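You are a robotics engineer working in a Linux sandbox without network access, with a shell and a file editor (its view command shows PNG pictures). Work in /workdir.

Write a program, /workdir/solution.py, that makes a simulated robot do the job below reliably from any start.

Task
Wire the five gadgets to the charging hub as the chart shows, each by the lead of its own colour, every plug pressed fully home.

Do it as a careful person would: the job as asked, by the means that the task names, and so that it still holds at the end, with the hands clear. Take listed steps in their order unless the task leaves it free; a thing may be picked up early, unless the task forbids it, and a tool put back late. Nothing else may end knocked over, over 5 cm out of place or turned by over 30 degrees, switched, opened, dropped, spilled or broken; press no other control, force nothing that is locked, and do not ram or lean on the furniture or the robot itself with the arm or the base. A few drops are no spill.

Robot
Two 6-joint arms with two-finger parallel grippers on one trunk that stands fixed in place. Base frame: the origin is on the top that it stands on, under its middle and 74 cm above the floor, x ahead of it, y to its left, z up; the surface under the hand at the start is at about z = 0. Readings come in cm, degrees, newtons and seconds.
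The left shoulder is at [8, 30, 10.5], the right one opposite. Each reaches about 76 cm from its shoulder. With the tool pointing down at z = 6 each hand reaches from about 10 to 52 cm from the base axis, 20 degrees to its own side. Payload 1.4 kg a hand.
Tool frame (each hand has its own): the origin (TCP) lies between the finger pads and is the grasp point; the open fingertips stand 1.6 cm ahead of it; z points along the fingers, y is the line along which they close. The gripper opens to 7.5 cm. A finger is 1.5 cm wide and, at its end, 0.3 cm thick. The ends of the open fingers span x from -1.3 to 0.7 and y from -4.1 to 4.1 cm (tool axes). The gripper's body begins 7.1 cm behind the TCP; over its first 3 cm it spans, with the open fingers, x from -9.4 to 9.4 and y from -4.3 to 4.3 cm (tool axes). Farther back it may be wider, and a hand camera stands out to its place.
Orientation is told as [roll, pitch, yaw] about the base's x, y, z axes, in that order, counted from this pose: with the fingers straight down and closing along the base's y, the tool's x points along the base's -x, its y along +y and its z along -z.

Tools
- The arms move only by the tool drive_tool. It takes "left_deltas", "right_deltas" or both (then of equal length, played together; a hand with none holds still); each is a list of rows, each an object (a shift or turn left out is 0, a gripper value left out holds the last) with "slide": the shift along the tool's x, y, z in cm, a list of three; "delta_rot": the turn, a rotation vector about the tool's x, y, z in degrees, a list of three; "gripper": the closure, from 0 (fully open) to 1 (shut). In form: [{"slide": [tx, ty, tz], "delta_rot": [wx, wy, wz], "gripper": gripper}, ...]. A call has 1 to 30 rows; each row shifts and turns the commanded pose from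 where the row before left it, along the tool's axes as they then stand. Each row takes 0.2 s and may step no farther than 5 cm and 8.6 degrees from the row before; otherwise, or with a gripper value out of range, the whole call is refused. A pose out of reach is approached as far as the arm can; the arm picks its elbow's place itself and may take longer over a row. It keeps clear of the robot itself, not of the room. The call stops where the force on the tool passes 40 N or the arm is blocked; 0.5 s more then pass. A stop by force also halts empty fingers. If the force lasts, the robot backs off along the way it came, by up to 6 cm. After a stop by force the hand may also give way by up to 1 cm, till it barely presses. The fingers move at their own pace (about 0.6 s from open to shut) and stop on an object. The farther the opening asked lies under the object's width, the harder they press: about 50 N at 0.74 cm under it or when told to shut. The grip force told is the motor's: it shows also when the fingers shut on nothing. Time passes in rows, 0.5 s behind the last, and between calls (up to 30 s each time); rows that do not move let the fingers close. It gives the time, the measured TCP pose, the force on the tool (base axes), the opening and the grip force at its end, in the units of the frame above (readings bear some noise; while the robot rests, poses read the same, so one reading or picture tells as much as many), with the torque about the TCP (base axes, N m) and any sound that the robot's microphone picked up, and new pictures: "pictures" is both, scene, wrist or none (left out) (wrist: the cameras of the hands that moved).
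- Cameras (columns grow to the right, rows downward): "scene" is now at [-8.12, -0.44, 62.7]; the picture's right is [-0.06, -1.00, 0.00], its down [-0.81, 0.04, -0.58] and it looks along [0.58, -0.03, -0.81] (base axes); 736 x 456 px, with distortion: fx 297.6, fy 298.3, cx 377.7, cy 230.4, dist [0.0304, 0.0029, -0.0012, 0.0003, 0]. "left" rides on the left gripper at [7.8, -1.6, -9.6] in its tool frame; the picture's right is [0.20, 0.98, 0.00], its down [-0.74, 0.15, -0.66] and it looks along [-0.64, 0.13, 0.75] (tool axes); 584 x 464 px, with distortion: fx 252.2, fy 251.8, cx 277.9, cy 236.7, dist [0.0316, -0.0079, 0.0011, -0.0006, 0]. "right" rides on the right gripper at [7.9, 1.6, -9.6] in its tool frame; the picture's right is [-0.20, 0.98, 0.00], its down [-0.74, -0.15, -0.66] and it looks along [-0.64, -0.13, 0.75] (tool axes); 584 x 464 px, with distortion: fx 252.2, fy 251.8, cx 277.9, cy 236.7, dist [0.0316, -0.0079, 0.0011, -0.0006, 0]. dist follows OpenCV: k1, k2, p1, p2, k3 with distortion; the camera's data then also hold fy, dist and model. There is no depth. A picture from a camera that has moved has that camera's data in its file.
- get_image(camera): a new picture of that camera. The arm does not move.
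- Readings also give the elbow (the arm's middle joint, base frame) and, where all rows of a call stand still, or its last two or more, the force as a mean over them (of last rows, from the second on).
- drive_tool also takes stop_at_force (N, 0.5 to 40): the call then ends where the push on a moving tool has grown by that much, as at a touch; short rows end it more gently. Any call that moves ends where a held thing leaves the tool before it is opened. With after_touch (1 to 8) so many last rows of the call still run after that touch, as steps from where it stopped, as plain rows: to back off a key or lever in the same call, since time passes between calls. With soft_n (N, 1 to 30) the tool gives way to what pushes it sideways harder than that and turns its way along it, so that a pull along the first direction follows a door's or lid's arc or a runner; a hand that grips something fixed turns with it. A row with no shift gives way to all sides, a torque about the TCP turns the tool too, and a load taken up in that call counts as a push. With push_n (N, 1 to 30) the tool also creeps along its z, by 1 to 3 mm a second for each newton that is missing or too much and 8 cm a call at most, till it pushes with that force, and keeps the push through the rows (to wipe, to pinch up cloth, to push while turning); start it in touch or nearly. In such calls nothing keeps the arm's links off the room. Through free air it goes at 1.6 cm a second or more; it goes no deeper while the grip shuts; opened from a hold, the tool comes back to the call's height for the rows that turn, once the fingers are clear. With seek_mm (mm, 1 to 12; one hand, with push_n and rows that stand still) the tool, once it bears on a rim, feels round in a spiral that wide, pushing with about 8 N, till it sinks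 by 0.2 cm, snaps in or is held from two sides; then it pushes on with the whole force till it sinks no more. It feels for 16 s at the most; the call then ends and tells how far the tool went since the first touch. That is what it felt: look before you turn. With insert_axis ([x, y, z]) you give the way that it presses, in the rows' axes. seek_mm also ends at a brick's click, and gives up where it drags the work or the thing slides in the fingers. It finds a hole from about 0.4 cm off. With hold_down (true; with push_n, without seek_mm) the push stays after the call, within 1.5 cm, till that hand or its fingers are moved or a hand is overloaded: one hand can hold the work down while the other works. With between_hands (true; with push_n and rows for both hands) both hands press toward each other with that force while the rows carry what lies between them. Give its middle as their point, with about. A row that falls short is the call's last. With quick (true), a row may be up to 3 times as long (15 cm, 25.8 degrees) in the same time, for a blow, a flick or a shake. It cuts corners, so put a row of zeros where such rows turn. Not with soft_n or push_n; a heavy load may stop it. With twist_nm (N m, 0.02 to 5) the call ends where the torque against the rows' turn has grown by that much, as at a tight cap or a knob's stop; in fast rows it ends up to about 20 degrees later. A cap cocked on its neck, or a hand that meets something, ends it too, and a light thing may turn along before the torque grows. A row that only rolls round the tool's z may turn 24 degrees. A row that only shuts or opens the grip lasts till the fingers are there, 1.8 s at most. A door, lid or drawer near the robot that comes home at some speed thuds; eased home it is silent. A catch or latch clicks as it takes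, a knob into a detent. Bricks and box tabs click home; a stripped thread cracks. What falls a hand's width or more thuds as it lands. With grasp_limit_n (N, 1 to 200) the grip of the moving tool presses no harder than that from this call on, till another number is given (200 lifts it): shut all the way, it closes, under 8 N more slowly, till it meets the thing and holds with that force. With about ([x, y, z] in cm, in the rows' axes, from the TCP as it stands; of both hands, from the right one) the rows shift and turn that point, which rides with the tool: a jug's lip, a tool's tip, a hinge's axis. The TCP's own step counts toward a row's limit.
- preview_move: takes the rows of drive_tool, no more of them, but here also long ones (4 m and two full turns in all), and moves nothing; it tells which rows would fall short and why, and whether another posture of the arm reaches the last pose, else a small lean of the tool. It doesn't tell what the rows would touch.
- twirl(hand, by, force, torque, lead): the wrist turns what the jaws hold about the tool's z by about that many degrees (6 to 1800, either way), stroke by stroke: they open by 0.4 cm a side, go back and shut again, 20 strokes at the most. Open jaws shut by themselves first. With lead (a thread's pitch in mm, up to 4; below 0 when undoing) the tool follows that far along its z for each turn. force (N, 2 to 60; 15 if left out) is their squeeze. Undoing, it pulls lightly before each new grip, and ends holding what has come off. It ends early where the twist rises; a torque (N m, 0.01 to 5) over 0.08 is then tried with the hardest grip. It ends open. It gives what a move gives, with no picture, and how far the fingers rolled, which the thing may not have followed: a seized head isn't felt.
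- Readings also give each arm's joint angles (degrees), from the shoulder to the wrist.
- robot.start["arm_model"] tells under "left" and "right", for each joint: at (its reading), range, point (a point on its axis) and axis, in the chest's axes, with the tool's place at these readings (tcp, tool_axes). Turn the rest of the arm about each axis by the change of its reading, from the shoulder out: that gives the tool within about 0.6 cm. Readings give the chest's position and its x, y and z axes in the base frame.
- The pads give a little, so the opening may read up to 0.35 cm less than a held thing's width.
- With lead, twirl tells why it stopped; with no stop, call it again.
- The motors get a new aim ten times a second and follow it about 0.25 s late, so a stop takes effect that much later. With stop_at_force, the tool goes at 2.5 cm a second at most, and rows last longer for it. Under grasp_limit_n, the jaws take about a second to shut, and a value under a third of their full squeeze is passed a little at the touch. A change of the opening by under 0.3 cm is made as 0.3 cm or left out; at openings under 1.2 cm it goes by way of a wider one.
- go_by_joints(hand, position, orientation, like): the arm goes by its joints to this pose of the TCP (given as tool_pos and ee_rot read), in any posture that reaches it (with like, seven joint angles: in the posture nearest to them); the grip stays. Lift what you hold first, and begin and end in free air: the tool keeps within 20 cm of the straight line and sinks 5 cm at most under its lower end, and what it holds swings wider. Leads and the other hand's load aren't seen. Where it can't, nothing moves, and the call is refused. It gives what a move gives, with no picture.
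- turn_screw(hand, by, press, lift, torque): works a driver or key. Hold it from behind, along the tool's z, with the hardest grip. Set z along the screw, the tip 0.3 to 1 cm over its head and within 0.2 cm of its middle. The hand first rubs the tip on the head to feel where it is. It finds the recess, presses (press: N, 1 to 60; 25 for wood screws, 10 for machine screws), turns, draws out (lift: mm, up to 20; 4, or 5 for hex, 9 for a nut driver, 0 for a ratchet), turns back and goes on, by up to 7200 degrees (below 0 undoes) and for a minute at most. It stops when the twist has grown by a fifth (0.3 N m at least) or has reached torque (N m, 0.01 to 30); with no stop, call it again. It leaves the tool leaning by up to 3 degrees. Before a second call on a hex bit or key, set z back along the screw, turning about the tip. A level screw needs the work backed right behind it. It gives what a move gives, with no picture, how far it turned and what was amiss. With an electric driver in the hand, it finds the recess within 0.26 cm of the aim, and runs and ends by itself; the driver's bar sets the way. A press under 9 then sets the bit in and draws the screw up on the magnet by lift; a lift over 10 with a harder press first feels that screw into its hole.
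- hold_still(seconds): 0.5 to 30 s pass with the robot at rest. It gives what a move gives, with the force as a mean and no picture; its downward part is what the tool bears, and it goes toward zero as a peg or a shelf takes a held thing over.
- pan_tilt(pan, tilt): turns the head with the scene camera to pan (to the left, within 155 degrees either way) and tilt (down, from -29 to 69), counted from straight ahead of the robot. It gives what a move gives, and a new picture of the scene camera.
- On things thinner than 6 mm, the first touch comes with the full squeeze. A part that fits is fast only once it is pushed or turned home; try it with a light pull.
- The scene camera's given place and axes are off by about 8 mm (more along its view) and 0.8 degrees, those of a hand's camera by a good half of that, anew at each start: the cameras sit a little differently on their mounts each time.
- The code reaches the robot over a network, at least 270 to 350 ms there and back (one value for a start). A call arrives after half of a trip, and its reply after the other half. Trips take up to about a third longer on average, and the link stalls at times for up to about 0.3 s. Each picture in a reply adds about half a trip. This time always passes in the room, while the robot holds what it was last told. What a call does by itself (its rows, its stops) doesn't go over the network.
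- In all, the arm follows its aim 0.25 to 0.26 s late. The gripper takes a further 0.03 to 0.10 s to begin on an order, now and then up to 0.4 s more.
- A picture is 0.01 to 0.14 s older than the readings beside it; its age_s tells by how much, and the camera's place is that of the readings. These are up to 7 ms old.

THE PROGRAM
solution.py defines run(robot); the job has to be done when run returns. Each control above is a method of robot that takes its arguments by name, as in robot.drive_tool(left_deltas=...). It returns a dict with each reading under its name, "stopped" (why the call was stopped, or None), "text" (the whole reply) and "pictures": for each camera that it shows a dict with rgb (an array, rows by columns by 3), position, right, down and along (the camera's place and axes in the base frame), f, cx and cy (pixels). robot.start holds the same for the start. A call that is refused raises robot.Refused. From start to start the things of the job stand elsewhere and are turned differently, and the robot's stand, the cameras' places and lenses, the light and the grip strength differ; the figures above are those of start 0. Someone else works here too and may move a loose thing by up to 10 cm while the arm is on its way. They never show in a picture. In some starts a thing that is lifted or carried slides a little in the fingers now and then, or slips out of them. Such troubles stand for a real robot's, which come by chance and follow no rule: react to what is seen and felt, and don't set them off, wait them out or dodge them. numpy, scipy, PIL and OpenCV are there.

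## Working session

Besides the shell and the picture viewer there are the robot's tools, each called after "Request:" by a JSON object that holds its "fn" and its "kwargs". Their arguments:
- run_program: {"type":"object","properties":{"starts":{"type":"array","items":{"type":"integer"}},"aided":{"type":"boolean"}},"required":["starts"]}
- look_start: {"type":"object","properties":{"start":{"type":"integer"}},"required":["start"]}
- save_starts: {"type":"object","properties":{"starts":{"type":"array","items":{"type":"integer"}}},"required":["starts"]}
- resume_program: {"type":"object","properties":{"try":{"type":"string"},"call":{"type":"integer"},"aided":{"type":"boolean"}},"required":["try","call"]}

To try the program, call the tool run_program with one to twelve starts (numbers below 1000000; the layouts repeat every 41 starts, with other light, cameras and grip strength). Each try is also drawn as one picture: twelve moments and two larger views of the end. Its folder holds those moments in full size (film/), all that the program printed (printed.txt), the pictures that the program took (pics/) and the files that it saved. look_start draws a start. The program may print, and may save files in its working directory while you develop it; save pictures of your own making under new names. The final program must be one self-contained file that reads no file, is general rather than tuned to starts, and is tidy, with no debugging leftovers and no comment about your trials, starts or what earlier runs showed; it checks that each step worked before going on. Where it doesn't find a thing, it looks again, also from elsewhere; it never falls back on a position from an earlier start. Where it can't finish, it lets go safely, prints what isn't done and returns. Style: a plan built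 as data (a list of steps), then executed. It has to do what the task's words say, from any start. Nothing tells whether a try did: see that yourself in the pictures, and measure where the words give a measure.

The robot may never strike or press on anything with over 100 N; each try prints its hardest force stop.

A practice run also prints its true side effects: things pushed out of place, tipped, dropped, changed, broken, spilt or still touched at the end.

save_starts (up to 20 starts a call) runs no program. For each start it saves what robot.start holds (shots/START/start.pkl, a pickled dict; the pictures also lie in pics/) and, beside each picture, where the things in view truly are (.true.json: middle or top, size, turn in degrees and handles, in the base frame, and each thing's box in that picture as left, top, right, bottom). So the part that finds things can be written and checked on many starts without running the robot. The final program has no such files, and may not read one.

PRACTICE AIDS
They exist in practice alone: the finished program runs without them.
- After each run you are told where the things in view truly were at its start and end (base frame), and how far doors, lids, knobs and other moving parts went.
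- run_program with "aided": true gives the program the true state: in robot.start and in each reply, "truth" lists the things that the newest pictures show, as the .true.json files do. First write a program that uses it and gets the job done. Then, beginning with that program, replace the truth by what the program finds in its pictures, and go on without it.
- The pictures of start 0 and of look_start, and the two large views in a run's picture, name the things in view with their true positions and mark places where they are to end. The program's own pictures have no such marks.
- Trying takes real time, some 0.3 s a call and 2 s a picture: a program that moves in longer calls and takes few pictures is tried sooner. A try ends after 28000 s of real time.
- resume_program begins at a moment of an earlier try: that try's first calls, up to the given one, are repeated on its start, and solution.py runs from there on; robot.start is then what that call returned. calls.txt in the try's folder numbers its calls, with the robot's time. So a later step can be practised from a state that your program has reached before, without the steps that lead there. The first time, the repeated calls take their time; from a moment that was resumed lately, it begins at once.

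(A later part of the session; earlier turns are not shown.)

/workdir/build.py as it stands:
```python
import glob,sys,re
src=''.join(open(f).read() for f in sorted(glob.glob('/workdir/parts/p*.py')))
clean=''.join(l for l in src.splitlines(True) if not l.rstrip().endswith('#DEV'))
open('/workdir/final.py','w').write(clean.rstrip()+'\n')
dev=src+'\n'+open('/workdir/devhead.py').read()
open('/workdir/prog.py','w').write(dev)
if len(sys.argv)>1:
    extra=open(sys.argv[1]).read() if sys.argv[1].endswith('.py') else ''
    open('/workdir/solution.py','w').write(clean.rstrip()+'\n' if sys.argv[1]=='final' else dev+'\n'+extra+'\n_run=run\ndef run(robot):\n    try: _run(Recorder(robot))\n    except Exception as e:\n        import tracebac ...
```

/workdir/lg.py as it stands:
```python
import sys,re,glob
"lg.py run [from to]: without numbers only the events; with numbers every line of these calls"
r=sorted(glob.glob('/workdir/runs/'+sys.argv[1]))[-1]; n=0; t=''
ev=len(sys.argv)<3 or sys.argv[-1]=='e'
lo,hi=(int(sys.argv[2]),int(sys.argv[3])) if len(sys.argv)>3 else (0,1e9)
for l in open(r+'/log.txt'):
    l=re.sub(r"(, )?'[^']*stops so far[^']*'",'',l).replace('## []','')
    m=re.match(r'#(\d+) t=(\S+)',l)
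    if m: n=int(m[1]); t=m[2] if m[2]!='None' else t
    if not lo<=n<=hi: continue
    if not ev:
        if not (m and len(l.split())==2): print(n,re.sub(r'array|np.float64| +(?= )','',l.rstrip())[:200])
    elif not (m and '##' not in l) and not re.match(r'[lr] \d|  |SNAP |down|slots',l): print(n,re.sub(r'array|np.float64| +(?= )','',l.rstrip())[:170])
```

```bash
cd /workdir && sed -n 268,412p parts/p8a_leads.py
```

```text
    arm.station.second_look = None
    note("down", arm.pose[0] - tool_at(pose, hold)[0], arm.force)  #DEV
    arm.shut(squeeze)
    note("width", arm.opening, width)  #DEV


def take_plug(station, arm, colour, end, pose, hold):
    """Looks at a lying plug from close by and grips it.  Gives False if it stands on edge between the fingers."""
    shape, other = plug_shape(colour, end), other_end(end)
    arm.travel(arm.model.joints(*tool_at(pose, hold, HOVER)), station.room(), opening=shape.width + 1.5, look=True)
    seen = look_closely(station, arm, colour, shape, pose)
    station.misses.append((colour, pose))
    pinch(arm, seen, hold, shape.width)
    misfit = {name: arm.opening + 0.1 - plug_shape(colour, name).width for name in ENDS}
    if abs(misfit[other]) < 0.12 and (colour, other) not in station.plugged:
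        station.misses.pop()
        station.identified[colour] = other, pose
        raise Trouble(f"this is the {colour} plug for the {other}")
    if arm.opening < 0.6 or misfit[end] > 0.2:
        raise Trouble(f"the fingers have not closed on the {colour} plug alone")
    station.misses.pop()
    return misfit[end] > -0.2


def look_at_cord(station, arm, colour, spot):
    """Where the hand's camera finds the cord that the head saw at this spot, and how high: one in the air seems farther off."""
    view, hidden = arm.look()
    cord = np.where(hidden, np.float32(0.3), ramp(colour_shares(view, spot, 14)[colour], 0.1, 0.6))
    seemed = np.r_[spot[:2], 0.2]
    toward_head = (station.scene[0].position - seemed) / station.scene[0].position[2]
    heights, asides, slants = np.array(list(itertools.product(np.arange(0, 6, 0.2), np.arange(-1, 1.05, 0.1), (0, 0.2, -0.2)))).T
    places = seemed + np.outer(heights, toward_head) + np.outer(asides, along(spot[2] + 90))
    ways = along(spot[2]) + np.outer(slants, along(spot[2] + 90))
    shown = view.sample(places[:, None] + np.linspace(-0.8, 0.8, 9)[:, None] * ways[:, None], cord).mean(1)
    best = np.argmax(shown - 0.05 * heights - 0.2 * abs(asides))
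    note("cord", places[best] - seemed, round(asides[best], 2), slants[best], round(float(shown[best]), 2), round(float(shown[30:33].max()), 2))  #DEV
    return np.r_[places[best, :2], spot[2]], heights[best]


def take_cord(station, arm, colour, spot, hold):
    arm.travel(arm.model.joints(*tool_at(spot, hold, HOVER)), station.room(), opening=CORD_OPENING, look=True)
    station.misses.append((colour, spot))
    seen, height = look_at_cord(station, arm, colour, spot)
    hold = hold[0] + (height > 2) * (height - 0.4) * UP, hold[1]
    pinch(arm, seen, hold, 0.4, CORD_SQUEEZE)
    arm.move(*tool_at(seen, hold, 1.0), step=1.0)
    note("cord held", arm.opening, station.reply[arm.hand + "_gripper_force"])  #DEV
    if not 0.015 < arm.opening < 0.5:
        raise Trouble(f"the fingers have not closed on the {colour} cord alone")
    station.misses.pop()


def is_free(station, colour, spot):
    return crowding(station, colour, spot, 0, 0.6) < CROWDED and not was_missed(station, colour, spot)


def grips(station, pose, back, leans=(0,), tilts=(PLUG_TILT, 20, 0)):
    """The arms and holds with which a plug or a cord can be taken, the handiest first."""
    room = station.room(grow=0.4, floor=-5)
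    for lean, tilt, heading, arm in itertools.product(leans, tilts, (0, 180), station.arms):
        hold = plug_hold(heading, tilt, lean, back)
        if can_take(arm, pose, hold, room, 3):
            yield arm, hold


def set_down(arm, pose, hold, opening):
    arm.move(*tool_at(pose, hold, 0.2), step=1.0)
    arm.open(opening)
    arm.move(*tool_at(pose, hold, HOVER), step=2.0)


def carry_plug(station, arm, goal):
    position, axes = arm.pose
    lifted = position + max(CARRY + 1.7 - position[2], 0) * UP, axes
    path = arm.level_route(lifted, goal, station.room(), arm.opening, (0, 4))
    if path is None:
        raise Trouble(f"the {arm.hand} arm has no low way for the plug")
    arm.follow((arm.straight(lifted) or []) + path, step=2.5, look=True)


# ---------------------------------------------------------------- laying a whole lead out anew
# A lead is a springy hairpin.  Lifted by its bend it comes free of the others and hangs in its own shape.

# How far the bend has gone back and how high it is while a lead is laid, in lengths of the hairpin.
LAYING = ((0, 1.12), (0.35, 0.88), (0.7, 0.52), (0.92, 0.12), (1, 0.03))
HAIRPIN_GAP = 4.4


def riding(pose, frame, goals):
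    """Where a pose gets to if it rides along with a frame that goes to these poses."""
    x, y, _ = (pose - frame) @ rz(frame[2])
    cosine, sine = np.cos(np.radians(goals[..., 2])), np.sin(np.radians(goals[..., 2]))
    return goals + np.stack([x * cosine - y * sine, x * sine + y * cosine, 0 * sine + pose[2] - frame[2]], -1)


def hairpin(station, colour):
    """The free spots on a lead's bend, the poses of its plugs when it is at ease, and the frame between these."""
    course, shown = trace_lead(station, colour)
    plugs = station.loose[colour]
    turning = (course[6:, 2] - course[:-6, 2]) * shown[3:-3]
    off_middle = abs(np.arange(len(turning)) - len(turning) // 2) * len(plugs) / 2
    k = np.argmax(abs(turning) - 6 * off_middle ** 2)
    if abs(turning[k]) < 50:
        return [], None, None
    bend = np.r_[course[k + 3, :2], wrap(course[k + 3, 2] + 90 * np.sign(turning[k]))]
    if len(plugs) < 2 or abs(distance(*plugs.values()) - HAIRPIN_GAP) > 1.2 or abs(wrap(np.subtract(*plugs.values())[2])) > 25:
        plugs = {end: bend + rz(bend[2]) @ [GADGETS[colour].cord / 2 + 2, side * HAIRPIN_GAP / 2, 0] for end, side in zip(ENDS, (1, -1))}
    middle = np.mean(list(plugs.values()), 0)
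    spots = [np.r_[course[n, :2], course[n - 1:n + 2, 2].mean()] for n in k + 3 + np.array([0, 1, -1, 2, -2]) if shown[n]]
    return [spot for spot in spots if is_free(station, colour, spot)], plugs, np.r_[middle[:2], bearing(middle - bend)]


def way_to_socket(station, colour, end, poses):
    """How far forward, and how far outward from its other strand, a plug has to go from these poses to its socket."""
    x, y = (station.socket(colour, end)[2][:2] - [STAND_OFF, 0] - poses[..., :2]).T
    cosine, sine = np.cos(np.radians(poses[..., 2])), np.sin(np.radians(poses[..., 2]))
    return x * cosine + y * sine, (y * cosine - x * sine) * (1 if end == "hub" else -1)


def would_kink(station, colour, end, pose):
    """Whether the first plug of a lead would be pushed back along its own cord or drawn across the other strand."""
    forward, outward = way_to_socket(station, colour, end, pose)
    return outward < (7 if -forward > 0.45 * GADGETS[colour].cord else -5)


def in_the_lane(station, colour, end, poses):
    """How far the second plug lies in the way of the first one's cord, which would come to lie over it."""
    x, y = abs(station.socket(colour, end)[2] - poses).T[:2]
    return np.maximum(7 - y, 0) * ramp(x, 18, 12)


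def lies_well(station, colour, end):
    """Whether a loose lead can be plugged in as it lies, with this end first."""
    plugs = station.loose[colour]
    if len(plugs) < len(ENDS) or any(crowding(station, colour, pose, BY_HANDLE, 2.0) > CROWDED for pose in plugs.values()):
        return False
    second = plugs[other_end(end)]
    return station.on_top == colour or (any(grips(station, second, BY_HANDLE)) and in_the_lane(station, colour, end, second) < 3
                                        and not would_kink(station, colour, end, plugs[end]) and not is_crossed(station, colour))


def hanging_path(arm, hold, stops):
    """The joint path of a hand that holds a cord, through stops (x, y, heading, height).  Up high it may lean outward."""
    path = []
    for a, b in zip(stops, stops[1:]):
```

```bash
cd /workdir && cat parts/p0_head.py parts/p5_motion.py parts/p6_station.py
```

```text
"""Wires five gadgets to a charging hub as the wall chart shows.

The head camera finds the chart, the hub, the gadgets and the plugs.  Both arms are calibrated
against what their own cameras see.  The gadgets are stood against the rail behind them, which
takes the push, and every plug is then picked up, lined up with its socket by the hand's camera
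and pressed until it snaps home.  Lengths are in cm, angles in degrees, forces in newtons.
"""
import contextlib
import functools
import itertools
import re
from dataclasses import dataclass, replace

import cv2
import numpy as np
from PIL import Image, ImageDraw, ImageFont
from scipy.optimize import least_squares, minimize
from scipy.spatial.transform import Rotation


class Trouble(Exception):
    """A step did not work; it may be tried again after a new look."""


# ---------------------------------------------------------------- moving the arms

PARKED = np.array([0, -35, 70, 28, 0, 0.0])  # reared up, out of the head camera's way
READY = np.array([0, -20, 85, 70, 0, 0.0])
OPENING = 7.5
FULL_SQUEEZE = 200
FRICTION = np.array([0.42, 0.6, 0.7, 0.62, 0.55, 0.52])  # the lead that a joint needs to move at all
LINK_RADII = (4.0, 4.8, 3.6, 4.0)
# The hand as balls (x, y, z, radius) in the tool's axes; a finger's y counts outward from its pad.
FINGER = np.array([(0.7, 0.1, 1.6, 0), (-1.3, 0.1, 1.6, 0), (-2.2, 0.4, -0.5, 0), (-3.6, 0.6, -2.6, 0), (-6, 0.8, -4.8, 0),
                   (0.7, 0, -1.5, 0), (0.7, 1.6, -1.7, 0), (0.7, 3.2, -5, 0), (-3, 3, -6, 0)])
PALM = np.array([(x, y, z, 0) for x in (-9.4, -6, -2.7, 0.6) for y in (-4.3, -1.5, 1.5, 4.3) for z in (-7.1, -10)]
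                + [(-4.4, 0, -12, 3.3), (-4.4, 0, -15.5, 3.3), (3.5, 0, -12, 1.2)])
BALL = np.array([v / np.linalg.norm(v) for v in itertools.product((-1, 0, 1), repeat=3) if any(v)])
TRUNK = (0, 0, 0, 4.5, 4.5, 70)
ARM_BASES = [(x, 30 * side, 0, *size) for side in (1, -1) for x, *size in ((7, 6, 6, 15.5), (6, 5.3, 11.5, 6))]


@dataclass(frozen=True)
class Room:
    """What a moving arm has to keep clear of."""
    boxes: tuple  # (x, y, heading, half depth, half width, height), standing on the table
    wall: float
    floor: float = 0.0
    load: tuple = ()  # balls in the tool's axes for what the hand holds

    @staticmethod
    def gaps(balls, boxes):
        boxes = np.array(boxes, float)
        offset = balls[:, None, :2] - boxes[:, :2]
        cosine, sine = np.cos(np.radians(boxes[:, 2])), np.sin(np.radians(boxes[:, 2]))
        beyond = np.stack([abs(offset[..., 0] * cosine + offset[..., 1] * sine) - boxes[:, 3],
                           abs(offset[..., 1] * cosine - offset[..., 0] * sine) - boxes[:, 4],
                           balls[:, None, 2] - boxes[:, 5]])
        return np.linalg.norm(np.maximum(beyond, 0), axis=0) + np.minimum(beyond.max(0), 0) - balls[:, 3:]

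    def clearance(self, arm, q, opening):
        corners, axes = arm.model.links(q)
        hand = np.vstack([(FINGER + [0, opening / 2, 0, 0]) * [1, side, 1, 1] for side in (1, -1)]
                         + [PALM, [*arm.model.mount[0], 1.8], *self.load])
        hand[:, :3] = corners[-1] + (hand[:, :3] + TCP_FROM_WRIST) @ axes.T
        links = np.vstack([np.c_[np.linspace(a, b, count), np.full(count, radius)]
                           for a, b, radius, count in zip(corners, corners[1:], LINK_RADII, (6, 2, 7, 3))])
        outward = np.cross(corners[-1] - corners[-2], along(q[0] + 90)) / WRIST
        balls = np.vstack([hand, links[3:], [*corners[-1] + 5.3 * outward, 3.8]])  # the last is the wrist's motor
        own_arm = np.linalg.norm(hand[:, None, :3] - links[:5, :3], axis=2) - hand[:, 3:] - links[:5, 3]
        body = min(self.gaps(balls, [TRUNK]).min(), self.gaps(hand, ARM_BASES).min(), own_arm.min()) - arm.shyness
        return min(self.gaps(balls, self.boxes).min(), body,
                   (self.wall - balls[:, 1] - balls[:, 3]).min(), (balls[:, 2] - balls[:, 3]).min() - self.floor)


def box_round(body, pose, grow=0.0):
    return (*pose, body.depth / 2 + grow, body.width / 2 + grow, body.height + grow)


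def joint_line(start, goal, step=3.0):
    count = int(abs(goal - start).max() / step) + 1
    return [start + (goal - start) * k / count for k in range(1, count + 1)]


class Arm:
    """One arm.  Its soft joints trail the command, so it is told a learned lead beyond each goal."""

    def __init__(self, station, hand):
        self.station, self.hand = station, hand
        self.model = ArmModel(hand, station.reply)
        self.told = self.q
        self.lead = {1: FRICTION.copy(), -1: -FRICTION}
        self.parked = False
        self.trail = []  # the joint commands since it was last parked, the latest first
        self.shyness = 0.0  # a further gap to the robot's body, which grows whenever the robot balks at a move
        self.rest_height = 0.0  # the height of the TCP at which what it holds stands on the table

    @property
    def q(self):
        return read_joints(self.station.reply, self.hand)

    @property
    def pose(self):
        return self.model.tool(self.q)

    @property
    def opening(self):
        return self.station.reply[self.hand + "_width"]

    @property
    def force(self):
        return np.array(self.station.reply[self.hand + "_wrist_force"])

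    @property
    def middle_lead(self):
        return (self.lead[1] + self.lead[-1]) / 2

    def solids(self, q, opening):
        """Convex solids that cover the arm in a picture."""
        corners, axes = self.model.links(q)
        tcp = corners[-1] + axes @ TCP_FROM_WRIST
        hand = [(FINGER[:, :3] + [0, opening / 2, 0]) * [1, side, 1] for side in (1, -1)] + [block(-9.4, 0.9, 9.4, -10, -5.6)]
        return [tcp + part @ axes.T for part in hand] + [
            np.vstack([a + radius * BALL, b + radius * BALL])
            for a, b, radius in zip([corners[0] * [1, 1, 0], *corners], [*corners, tcp - 13 * axes[:, 2]], (5.5, 5.3, 6, 5, 5, 4))]

    def row(self, start, goal):
        """The row that leads from one joint command to another, and its size in cm."""
        (position, axes), (new_position, new_axes) = forward(self.hand, start), forward(self.hand, goal)
        slide, twist = axes.T @ (new_position - position), turn_vector(axes.T @ new_axes)
        return {"slide": slide.tolist(), "delta_rot": twist.tolist()}, max(np.linalg.norm(slide), np.linalg.norm(twist) / 1.72)

    def rows_through(self, commands, step):
        """Rows of at most this step (or, for 0, one a command) through these joint commands, and the command after each."""
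        fine = [self.told]
        for command in commands:
            single = not step and self.row(fine[-1], command)[1] < 4.95
            fine += [command] if single else joint_line(fine[-1], command, 0.3 * min(step, 3) or 2.5)
        rows, last = [], fine[0]
        for q, ahead in zip(fine[1:], [*fine[2:], None]):
            if ahead is None or self.row(last, ahead)[1] > step:
                rows.append((self.row(last, q)[0], q))
                last = q
        return rows

    def drive(self, commands, step=4.5, opening=None, still=0, look=False, **options):
        """Plays joint commands."""
        rows = self.rows_through(commands, step)
        rows += [({}, rows[-1][1] if rows else self.told)] * max(still + look, not rows)
        if opening is not None:
            rows[0] = {**rows[0][0], "gripper": float(np.clip(1 - opening / OPENING, 0, 1))}, rows[0][1]
        while rows:
            batch, rows = rows[:30], rows[30:]
            reply = self.station.call("drive_tool", **{self.hand + "_deltas": [row for row, _ in batch]},
                                      pictures="wrist" if look and not rows else "none", **options)
            self.told = batch[-1][1]
            note(self.hand[0], len(batch), np.round(self.pose[0], 2), np.round(self.told - self.q, 1), self.force, self.opening)  #DEV
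            if reply["stopped"] or "as far as the arm can" in reply["text"]:
                for arm in self.station.arms:
                    arm.told = arm.q
                self.shyness += 0.8 * ("meet the robot's body" in reply["text"] and self.shyness < 2)
                raise Trouble(f"the {self.hand} arm stopped: {reply['stopped'] or 'it fell short'}")
            self.trail[:0] = [command for _, command in batch[::-1]]

    def shut(self, squeeze=FULL_SQUEEZE):
        """Closes the fingers.  The opening afterwards tells what they hold, even if the touch was lost for a moment."""
        with contextlib.suppress(Trouble):
            self.drive([], opening=0, grasp_limit_n=squeeze)
        self.rest_height = self.pose[0][2]

    def open(self, opening):
        self.drive([], opening=opening)

    def look(self):
        """What the hand's camera shows now, and the pixels that the hand itself hides."""
        pictures = self.station.reply.get("pictures") or {}
        if self.hand not in pictures:
            pictures = self.station.robot.get_image(camera=self.hand)["pictures"]
        view = View(pictures[self.hand], self.model.camera(self.q))
        return view, covered(view, self.solids(self.q, self.opening)[:3], 3)

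    def follow(self, path, push=None, **options):
        """Goes along a path of joint readings, with the lead that each joint's way of moving needs.

        The push is a force that the tool is to exert meanwhile, and the point of the tool where it acts.
        """
        commands, last, way = [], self.q, np.zeros(6)
        for q in path:
            way = np.where(abs(q - last) > 0.06, np.sign(q - last), way)
            last = np.where(abs(q - last) > 0.06, q, last)
            commands.append(q + self.lead[1] * (1 + way) / 2 + self.lead[-1] * (1 - way) / 2
                            + (self.model.lead_for_force(q, *push) if push else 0))
        self.drive(commands, **options)
        if not push:
            surprise = np.clip(path[-1] - self.q, -0.6, 0.6)
            for sign in (1, -1):
                self.lead[sign] = np.clip(self.lead[sign] + surprise * np.where(way == sign, 0.7, 0.3), -2.5, 2.5)

    def exerted(self, direction, point):
        """The force along a direction that the joints' lag behind their command stands for."""
        unit = self.model.lead_for_force(self.q, direction, point)
        return (self.told - self.q - self.middle_lead) @ unit / (unit @ unit)

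    def straight(self, goal, start=None, step=1.0):
        """The joint path of a straight move to a pose, or None if it leaves the arm's reach."""
        start = start or self.pose
        twist = turn_vector(start[1].T @ goal[1])
        count = int(max(np.linalg.norm(goal[0] - start[0]), np.linalg.norm(twist) / 3) / step) + 1
        path = [self.model.joints(start[0] + (goal[0] - start[0]) * k / count, start[1] @ turn(twist * k / count))
                for k in range(1, count + 1)]
        path = [q for k, q in enumerate(path, 1) if q is not None or 2 < k or k == count]  # it may begin at a joint's limit
        return None if any(q is None for q in path) else path

    def move(self, position, axes=None, **options):
        path = self.straight((position, self.pose[1] if axes is None else axes))
        if path is None:
            raise Trouble(f"the {self.hand} arm cannot reach that far")
        self.follow(path, **options)

    def settle(self, position, axes, within=0.08, **options):
        """Moves to a pose and corrects what the friction leaves."""
        for _ in range(3):
            self.move(position, axes, **options)
            if np.linalg.norm(self.pose[0] - position) < within:
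                break

    def is_clear(self, path, room, margin, opening=None):
        opening = self.opening if opening is None else opening
        return path is not None and all(room.clearance(self, q, opening) > margin for q in path[::-1])

    def route(self, start, goal, room, opening):
        """A joint path that keeps clear of the room: direct, by way of raised poses, or by a detour."""
        at_ends = min(room.clearance(self, q, opening) - 0.2 for q in (start, goal))

        def raised(q):
            position, axes = self.model.tool(q)
            lifts = [self.model.joints(position + rise * UP, axes) for rise in (14, 8, 4)]
            return [[]] + [[lift] for lift in lifts if lift is not None][:1] + [[np.r_[q[0], READY[1:]]]]

        detours = np.random.default_rng(0).uniform([-70, -35, 60, 30, -30, -60], [70, 20, 120, 80, 30, 60], (60, 1, 6))
        ways = [[start, *stops, goal] for stops in (*(a + b for a in raised(start) for b in raised(goal)), *detours)]
        for margin, stops in itertools.product((1.5, 0.4), ways):
            path = [q for a, b in zip(stops, stops[1:]) for q in joint_line(a, b)]
            if self.is_clear(path, room, min(margin, at_ends), opening):
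                return path
        raise Trouble(f"the {self.hand} arm has no free way")

    def level_route(self, start, goal, room, opening, rises):
        """A path of straight moves that keeps what the hand holds level and low, or None."""
        ends = [self.model.joints(*pose) for pose in (start, goal)]
        if any(q is None for q in ends):
            return None
        margin = min(0.6, *(room.clearance(self, q, opening) - 0.15 for q in ends))
        asides = [np.array([x, y, 0.0]) for x, y in ((0, 0), (-4, 0), (-9, 0), (-15, 0), (7, 0), (0, 7), (0, -7))]
        ways = [[start, (start[0] + a + rise * UP, start[1]), (goal[0] + b + rise * UP, goal[1]), goal]
                for rise in rises for a in asides for b in asides[:4]]
        for stops in sorted(ways, key=lambda way: sum(np.linalg.norm(b[0] - a[0]) for a, b in zip(way, way[1:]))):
            legs = [self.straight(b, a) for a, b in zip(stops, stops[1:])]
            if all(self.is_clear(leg, room, margin, opening) for leg in legs):
                return sum(legs, [])
        return None

    def reaches(self, poses, room, margin, opening):
        joints = [self.model.joints(*pose) for pose in poses]
        return all(q is not None for q in joints) and self.is_clear(joints, room, margin, opening)

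    def travel(self, goal, room, opening=None, **options):
        """Goes to these joint readings through free air."""
        if goal is None:
            raise Trouble(f"the {self.hand} arm cannot reach that far")
        self.station.other(self).park(room)
        if self.parked:
            self.parked = False
            self.drive([READY])
        self.follow(self.route(self.q, goal, room, max(self.opening, opening or 0)), opening=opening, **options)

    def let_go(self, room):
        position, axes = self.pose
        if self.station.reply[self.hand + "_gripper_force"] > 3:
            with contextlib.suppress(Trouble):
                self.move(position * [1, 1, 0] + self.rest_height * UP, axes, step=1.0)
        self.open(min(self.opening + 1.6, OPENING))
        position, axes = self.pose
        margin = min(0, room.clearance(self, self.q, self.opening)) - 0.1
        up, back = 7 * UP, -9 * axes[:, 2]
        ways_out = (back, up) if tilt_of(axes) > 48 else (up, back)  # rising, a flat hand may catch under a lid or a handle
        for shift in (*ways_out, 2 * UP - 6 * along(0)):
            path = self.straight((position + shift, axes))
            if self.is_clear(path, room, margin):
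                with contextlib.suppress(Trouble):
                    return self.follow(path, step=2.0)

    def fold(self):
        """Goes from near READY to PARKED.  The move by joints leaves the command exactly known again."""
        position, axes = forward(self.hand, READY)
        orientation = Rotation.from_matrix(axes @ DOWN).as_euler("xyz", degrees=True)
        self.station.call("go_by_joints", hand=self.hand, position=position.tolist(), orientation=orientation.tolist())
        self.told = READY
        self.drive([PARKED])
        self.parked, self.trail = True, []

    def way_home(self, room):
        """A joint path to READY.  Out of a tight corner it first leads back the way the arm came."""
        back = [self.q, *self.trail]
        for count in range(0, len(back), 10):
            with contextlib.suppress(Trouble):
                return back[1:count] + self.route(back[count], READY, room, self.opening)
        raise Trouble(f"the {self.hand} arm has no free way home")

    def park(self, room):
        if not self.parked:
            self.drive(self.way_home(room))
            self.fold()

# ---------------------------------------------------------------- the robot and what it knows

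# Calibration poses: (swing from the hub's bearing, reach, height, heading against the swing, tilt).
TOUR = [(0, 26, 27, 0, 30), (-25, 32, 23, 35, 28), (0, 38, 23, 0, 22), (20, 33, 23, -35, 28), (10, 26, 20, -15, 35),
        (18, 24, 11, -45, 38), (0, 23, 9, 0, 42), (0, 23, 14, 0, 12), (-22, 24, 11, 45, 38), (-12, 28, 21, -15, 35),
        (8, 30, 31, 15, 48)]


class Station:
    def __init__(self, robot):
        self.robot, self.reply = robot, robot.start
        self.arms = [Arm(self, hand) for hand in SIDE]
        self.head = HeadModel()
        self.snaps, self.pops = 0, 0  # how often a plug was heard to go home and to come loose
        self.hub, self.wall, self.ports = None, None, None
        self.gadgets = {}  # colour -> pose
        self.measured = set()  # the gadgets whose pose was read off their lettering
        self.pushes = dict.fromkeys(GADGETS, 0)  # how often each was pushed against the rail
        self.plugged = []  # (colour, end), where the end is "hub" or "gadget"
        self.identified = {}  # colour -> (end, place) of a plug that the fingers have told from the other by its width
        self.misses = []  # (a lead's colour or a gadget's name, place) where a hand has failed to find it
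        self.on_top = None  # the lead that was laid out last
        self.second_look = None  # (colour, where the head saw it, its pose from close by) of a plug on which the cameras differ
        self.loose = {}  # colour -> end -> pose of the plugs that lie on the table
        self.scene = None

    def call(self, name, **arguments):
        try:
            self.reply = getattr(self.robot, name)(**arguments)
        except self.robot.Refused as refusal:
            raise Trouble(f"the robot refused {name}: {refusal}") from refusal
        heard = " ".join(re.findall(r"heard: (.*)", self.reply["text"]))
        self.snaps, self.pops = self.snaps + heard.count("snap"), self.pops + heard.count("pop")
        return self.reply

    def other(self, arm):
        return self.arms[arm is self.arms[0]]

    def room(self, without=(), grow=0.0, **options):
        """The obstacles as they stand now, but for the gadgets of these colours."""
        rail = rail_x(self.hub)
        boxes = [box_round(HUB, self.hub, grow),
                 (rail + 0.5, self.hub[1], 0, 0.5 + grow, 50, RAIL_HEIGHT + grow),
                 (rail + 29, self.hub[1], 0, 5, 150, 100)]
        boxes += [(rail + front + 10, self.hub[1] - 4, 0, 10 + grow, 23 + grow, top) for front, top in ((4, 14), (9, 24), (14, 42))]
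        boxes += [box_round(GADGETS[colour], pose, grow) for colour, pose in self.gadgets.items() if colour not in without]
        return Room(tuple(boxes), self.wall - grow, **options)

    def head_view(self, pan, tilt):
        picture = self.call("pan_tilt", pan=float(pan), tilt=float(tilt))["pictures"]["scene"]
        return View(picture, self.head.camera(picture))

    def pan_to_hub(self):
        return bearing([self.hub[0] - 4, self.hub[1] - 4])

    def fold_arms(self):
        """Lifts both hands straight out from between the things and parks them."""
        for arm in self.arms:
            arm.drive([arm.q + [0, -20, 5, 0, 0, 0], READY])
            arm.fold()

    def find_hub(self):
        for pan in (self.reply["head pan, tilt"][0], 15, 45, -15):
            view = self.head_view(pan, 55)
            shares = colour_shares(view, view.on_level(view.lens[:2, 2], 0)[0], 30)
            self.hub = find_body(view, evidence(shares, "dark"), HUB, (35, 60), (-25, 65))
            if self.hub is not None:
                shift, fit = face_shift([(view, np.zeros(view.rgb.shape[:2], bool))], HUB_TOP, self.hub, 7, 7)
                self.hub += shift * (fit > 0.5)
                self.wall = find_wall(view, shares, self.hub)
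                return
        raise Trouble("the hub is nowhere to be seen")

    def read_chart(self):
        for swing, tilt in ((0, 30), (-12, 22), (12, 35)):
            view = self.head_view(self.pan_to_hub() + swing, tilt)
            self.ports = read_chart(view, colour_shares(view, self.hub, 30), self.hub)
            if self.ports:
                return
        raise Trouble("the chart cannot be read")

    def look_round(self, swing=0, tilt=55):
        """A head view, the pixels that the robot hides in it, and its colours."""
        view = self.head_view(self.pan_to_hub() + swing, tilt)
        robot = [drum(5, 0, 12), *(solid for arm in self.arms for solid in arm.solids(arm.q, arm.opening))]
        return view, covered(view, robot, 1), colour_shares(view, self.hub - [15, 0, 0], 25)

    def survey(self):
        """Parks the arms and finds the gadgets with the head camera."""
        for arm in self.arms:
            arm.park(self.room())
        snap(self)  #DEV
        for swing, tilt in ((0, 55), (-20, 48), (20, 48)):
            self.scene = view, hidden, shares = self.look_round(swing, tilt)
            guesses = {colour: find_gadget(view, shares, colour, self.hub) for colour in GADGETS}
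            if all(guesses.values()):
                break
        self.gadgets.update({colour: poses[0] for colour, poses in guesses.items() if poses})
        if len(self.gadgets) < len(GADGETS):
            raise Trouble("a gadget is nowhere to be seen")
        self.measured = set()
        for colour, pose in self.gadgets.items():
            nearer = [placed(solid, place) for other, place in self.gadgets.items() if place[0] < pose[0] - 4
                      for solid in GADGETS[other].solids]
            unseen, best = hidden | covered(view, nearer), 0.3  # enough to tell the face from a blank side
            for guess in guesses[colour] or [pose]:
                exact, fit = locate(view, unseen, GADGETS[colour], guess)
                note("  gadget", colour, exact, round(fit, 2), guess - exact)  #DEV
                if fit > best:
                    self.gadgets[colour], best = exact if fit > 0.45 else guess, fit
                if best > 0.58:
                    break
            if best > 0.45:
                self.measured.add(colour)

    def calibrate(self):
        """Shows each hand's camera the scene from many postures and fits the arms' errors to the pictures."""
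        self.survey()
        room = self.room(grow=2.5, floor=2.5)
        pictures = [self.head_view(self.pan_to_hub() + swing, tilt).picture for swing, tilt in ((-20, 57), (0, 35), (15, 55))]
        shots = [(self.head, picture, picture) for picture in pictures]
        for arm in self.arms:
            toward = np.clip(bearing(self.hub - arm_base(arm.hand)), -48, 48)
            for swing, reach, height, heading, tilt in TOUR:
                place = arm_base(arm.hand) * [1, 1, 0] + reach * along(toward + swing)
                goals = [arm.model.joints(place + (height + rise) * UP, aim(toward + swing + heading, tilt))
                         for rise in (0, 5, 10)]
                goals = [q for q in goals if q is not None and room.clearance(arm, q, OPENING) > 1.5]
                if goals:
                    arm.travel(goals[0], room, look=True)
                    shots.append((arm.model, arm.q, arm.look()[0].picture))
            arm.park(room)
        agreeing = calibrate(shots)
        note("calibrated", agreeing, *(m.errors for m in (self.head, *(a.model for a in self.arms))))  #DEV
        for arm in self.arms:
            if sum(count > 40 for count, shot in zip(agreeing, shots) if shot[0] is arm.model) < 5:
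                raise Trouble(f"too few pictures of the {arm.hand} hand agree")
        views = [View(picture, model.camera(at)) for model, at, picture in shots]
        looks = [(view, np.zeros(view.rgb.shape[:2], bool)) for view in views if view.position[2] > 22]
        shift, fit = face_shift(looks, HUB_TOP, self.hub, 7, 7)
        note("hub", self.hub + shift, shift, fit)  #DEV
        if fit < 0.25:
            raise Trouble("the hub's lettering cannot be made out")
        self.hub, self.wall = self.hub + shift, self.wall + shift[1]

    def let_go(self):
        """Sets down whatever a hand holds and lifts the hand clear."""
        for arm in self.arms:
            if not arm.parked and self.hub is not None:
                with contextlib.suppress(Trouble):
                    arm.let_go(self.room(floor=-5))

    def socket(self, colour, end):
        """The body that takes this end of a lead, its pose, and the socket's place."""
        if end == "hub":
            body, pose, offset = HUB, self.hub, PORT_OFFSETS[self.ports[colour]]
        else:
            body, pose, offset = GADGETS[colour], self.gadgets[colour], 0
        return body, pose, placed(np.array([-body.depth / 2, offset, SOCKET_HEIGHT]), pose)
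```

```bash
cd /workdir && cat res.sh && cat ed.py && python3 lg.py 032_start237 205 240 | cut -c1-220
```

```text
#!/bin/bash
# res.sh run call [code]: solution.py that goes on from a saved state
cat > /workdir/x.py <<EOT
def run(robot):
    station = resumed(robot, '/workdir/runs/$1/state$2.pkl')
    ${3:-survey_plugs(station); print(wire(station))}
EOT
cd /workdir && python3 build.py x.py && python3 -c "import prog"
def sub(f,a,b,cnt=1):
    f=f if '/' in f else __import__('glob').glob(f'/workdir/parts/{f}*.py')[0]
    s=open(f).read(); assert a in s,(f,a); open(f,'w').write(s.replace(a,b,cnt))
def between(f,a,b,new):
    f=f if '/' in f else __import__('glob').glob(f'/workdir/parts/{f}*.py')[0]
    s=open(f).read(); i=s.index(a); j=s.index(b,i) if b else len(s); open(f,'w').write(s[:i]+new+s[j:])
205 r 4 [ 24.4 -11.66 1.39] [ 0.1 1. 0.7 -1.4 0.3 0.4] [-2.6 -5.2 9.9] 3.29
206 r 1 [ 24.48 -11.7 1.38] [ 0.2 1.5 1.2 -2.3 0.8 0.2] [-3.5 -4.5 11.4] 3.29
206 down [-0.04 -0.07 -0.28] [-3.5 -4.5 11.4]
207 r 1 [ 24.66 -11.64 1.36] [ 0.4 1.4 0.9 -1.3 0.9 0.1] [-2.9 -3.8 7.1] 1.7
207 width 1.7 1.8
208 #208 t=554.4 right
208 r 21 [33.94 1.18 9.54] [ 0.2 0.5 -0.3 -0.1 0.5 0.1] [-0.7 -2.5 0. ] 1.7
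208 face [-0.06 0.13 -0.03] 0.7 [-5.84 0.23 5.59]
209 #209 t=556.8 right
209 r 7 [34.78 0.96 5.28] [-0.1 0.9 -0.8 0.6 -0.2 -0.1] [-2.2 -2.1 -2.1] 1.7
209 held [-0.08 0.92] 0.49 0.25
210 #210 t=560.7 right
210 r 13 [38.06 1.04 2.63] [ 0.5 0.6 0.3 -0.7 0.9 -0.2] [1. 2.4 0.5] 1.7
210 face [-0.12 0.01 -0.07] 0.7 [-1.63 -0.11 -0.39]
211 r 3 [39.12 1.12 3.5 ] [-0.2 0.8 -0.8 0.2 -0.2 -0.2] [-1.8 -1.8 0.2] 1.7
212 r 5 [39.94 1.14 3.96] [-0.3 0.6 -0.6 -1.2 0.6 -0. ] [-2.5 -0.6 1.1] 1.7
213 r 2 [39.93 1.2 3.89] [-1. 1. -1.1 -1.7 0.5 -0.1] [-4.9 -1.8 1.1] 1.7
214 #214 t=566.6 right
214 r 2 [39.9 1.16 3.91] [-0.7 0.8 -1. -1.4 0.6 0.1] [-2.4 -1. -0.7] 1.7
214 face [ 0.31 -0.15 -0.02] 0.68 [ 0.34 -0.02 1.01]
214 touch [0.04 0.13 0.96] [-2.4 -1. -0.7]
215 r 25 [40.14 1.08 3.41] [-0.6 0.3 -0.6 -1.2 0.3 0.1] [-2.4 -1.7 1. ] 1.7
215 spiral [0. 0.] [0. 0.] [0.25 0.03 0.49] [-2.4 -1.7 1. ]
216 r 3 [40.18 1.02 3.41] [-0.3 -0.1 0.6 -3.8 1.6 -0.7] [-2.6 -0.3 0.1] 1.7
216 straightened 55.0 [ 0.28 -0.03 0.36]
217 r 13 [40.28 0.97 3.34] [-2.6 0.3 -2.2 -7.4 4.5 -0.2] [-12.9 -1.3 1.6] 1.7
217 press 11 [ 0.39 -0.06 0.37] [-12.9 -1.3 1.6] False
218 r 13 [40.41 0.92 3.44] [ -3.8 0.1 -2.5 -12.2 7.3 -0.5] [-18.6 -0.3 2. ] 1.7
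218 press 17 [ 0.51 -0.12 0.45] [-18.6 -0.3 2. ] False
219 r 13 [40.73 0.88 3.49] [ -6.3 -0.3 -4.1 -19.2 11.6 -0.8] [-27.8 -1.8 -0.3] 1.7
219 press 28 [ 0.83 -0.21 0.53] [-27.8 -1.8 -0.3] False
220 r 13 [40.79 0.83 3.52] [ -6.4 -0.2 -4.2 -19.4 11.4 -0.9] [-26.8 -0.7 0.2] 1.7
220 press 28 [ 0.9 -0.26 0.57] [-26.8 -0.7 0.2] False
221 r 10 [40.29 1.03 3.32] [-0.4 0.1 -0.3 -1.8 1.1 0. ] [-2.4 -0.4 0.8] 1.7
221 eased [ 0.39 -0. 0.35] [-2.4 -0.4 0.8]
222 r 3 [40.23 1.09 3.32] [-0.1 0.2 -0.4 0.2 -0.2 -0.2] [ 0.1 0.3 -0.8] 2.59
223 r 2 [40.28 1.02 3.47] [-0.4 -0.7 -0.8 0.5 -0.4 -0.2] [ 0.2 0.1 -0.5] 2.59
224 r 1 [40.31 0.97 3.72] [-0.4 -0.6 -0.1 0.5 -0.4 0.1] [ 0.8 1.2 -0.1] 2.59
225 r 1 [40.28 0.98 3.77] [-0.4 -0.5 -0.1 0.4 -0.3 0.1] [ 0. 1.2 -0.6] 1.7
226 r 13 [40.6 0.95 3.83] [-2.5 0.1 -2.2 -6.8 4.8 0. ] [-10.8 1.3 -0.2] 1.7
226 press 11 [ 0.68 -0. 0.51] [-10.8 1.3 -0.2] False
227 r 13 [40.77 0.93 3.87] [ -4. -0.1 -2.8 -11.8 7.3 -0.5] [-15.8 -0.8 -0.1] 1.7
227 press 17 [ 0.86 -0.04 0.54] [-15.8 -0.8 -0.1] False
228 r 13 [41.14 0.79 3.86] [ -6.3 -0.4 -4.5 -19.1 11.9 -0.8] [-27.3 -1.6 0.7] 1.7
228 press 28 [ 1.23 -0.21 0.55] [-27.3 -1.6 0.7] False
229 r 13 [41.14 0.79 3.86] [ -6.5 -0.3 -4.8 -19.2 11.7 -1. ] [-29. -2.2 -0.7] 1.7
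229 press 28 [ 1.23 -0.21 0.55] [-29. -2.2 -0.7] False
230 r 10 [40.65 0.99 3.7 ] [-0.4 -0.1 -0.6 -1.2 1.2 0.3] [0.9 0.6 0.7] 1.7
230 eased [0.73 0.05 0.36] [0.9 0.6 0.7]
231 r 13 [40.38 1.22 3.71] [ 2.2 -2. 1.3 4.8 0.2 2.4] [13.4 5.2 -0.7] 1.7
232 #232 t=618.2 ## ['stopped in row 6 (right hand): the force on the tool passed its limit at 44 N (the readings are from after the stop); the commanded pose is now the measured one']
232 r 6 [40.33 1.29 3.43] [ 7.8 -6.9 4.4 13.6 2.1 8. ] [-0.7 0.2 0.8] 1.74
232  raise the right arm stopped: stopped in row 6 (right hand): the force on the tool passed its limit at 44 N (the readings are from after the stop); the commanded pose is now the measured one
232 TROUBLE the right arm stopped: stopped in row 6 (right hand): the force on the tool passed its limit at 44 N (the readings are from after the stop); the commanded pose is now the measured one
233 r 2 [40.37 1.26 3.44] [ 0.1 -1. -1. 1. 0.3 -0.1] [ 3.3 1.1 -1.8] 1.74
234 r 1 [40.31 1.18 3.64] [ 0.1 -0.6 -1. 0.5 0.3 -0.1] [-0.5 -0.7 -0.7] 3.33
235 r 6 [32.18 1.11 8.52] [ 0.1 -0.1 -1. -0.4 0.7 -0.3] [ 0.6 1.4 -0.2] 3.33
235 STEP plug the green lead into port 4
236 r 10 [ 32.4 -30.44 31.06] [ 0.5 0. -0.6 -0.1 0.3 0.1] [-0.1 1.2 -1.9] 3.33
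237 #237 t=626.6 go_by_joints
238 r 10 [ 24.73 -30.27 62.7 ] [-1.7 0.1 -1.5 0.2 -1.3 0.3] [ 0.3 2.1 -1.2] 3.33
238 SNAP 238
239 #239 t=630.7 pan_tilt scene
239  gadget red [48.44 33.28 0.76] 0.65 [-0.04 -0.25 -3.97]
239  gadget blue [47.11 21.36 0.53] 0.72 [ 0.39 0.09 -1.99]
239  gadget white [ 48.17 -12.7 1.09] 0.7 [ 0.43 -0.46 -4.26]
239  gadget yellow [ 47.38 -24.67 1.24] 0.67 [-0.08 -0.12 3.85]
239  gadget green [ 46.98 -35.46 0.88] 0.51 [ 0.05 -0.14 -5.09]
239  plugs red [([19.2, 40.7, 91.4], 1.0, 1.35), ([14.9, 18.0, -107.6], -0.3, 0.54), ([19.1, 23.5, -93.8], -0.34, 0.43), ([19.2, 24.9, -90.4], -0.39, 0.46)]
239  plugs white [([19.6, 10.0, 62.6], 1.0, 2.13), ([23.4, 7.6, 59.5], 1.0, 1.6), ([19.2, 1.0, -126.9], -0.21, 0.77)]
239  plugs yellow [([32.0, -8.0, 108.2], 1.0, 2.14), ([36.6, -6.7, 112.2], 1.0, 1.72)]
239  plugs green [([44.2, 0.8, -9.9], 0.88, 2.08), ([24.4, -21.4, 136.1], -0.18, 0.65), ([37.7, -36.5, -37.9], -0.27, 0.56)]
239 TUG green hub [44.25 0.81 -9.9 ] [ 39.14 1.08 386.1 ] [-14. 0. 0.] left [ 0. 0. -1.]
240 l 10 [32.61 29.86 30.79] [0.3 0.5 0.1 1. 0.1 0. ] [0.5 0.4 2.7] 3.0
```

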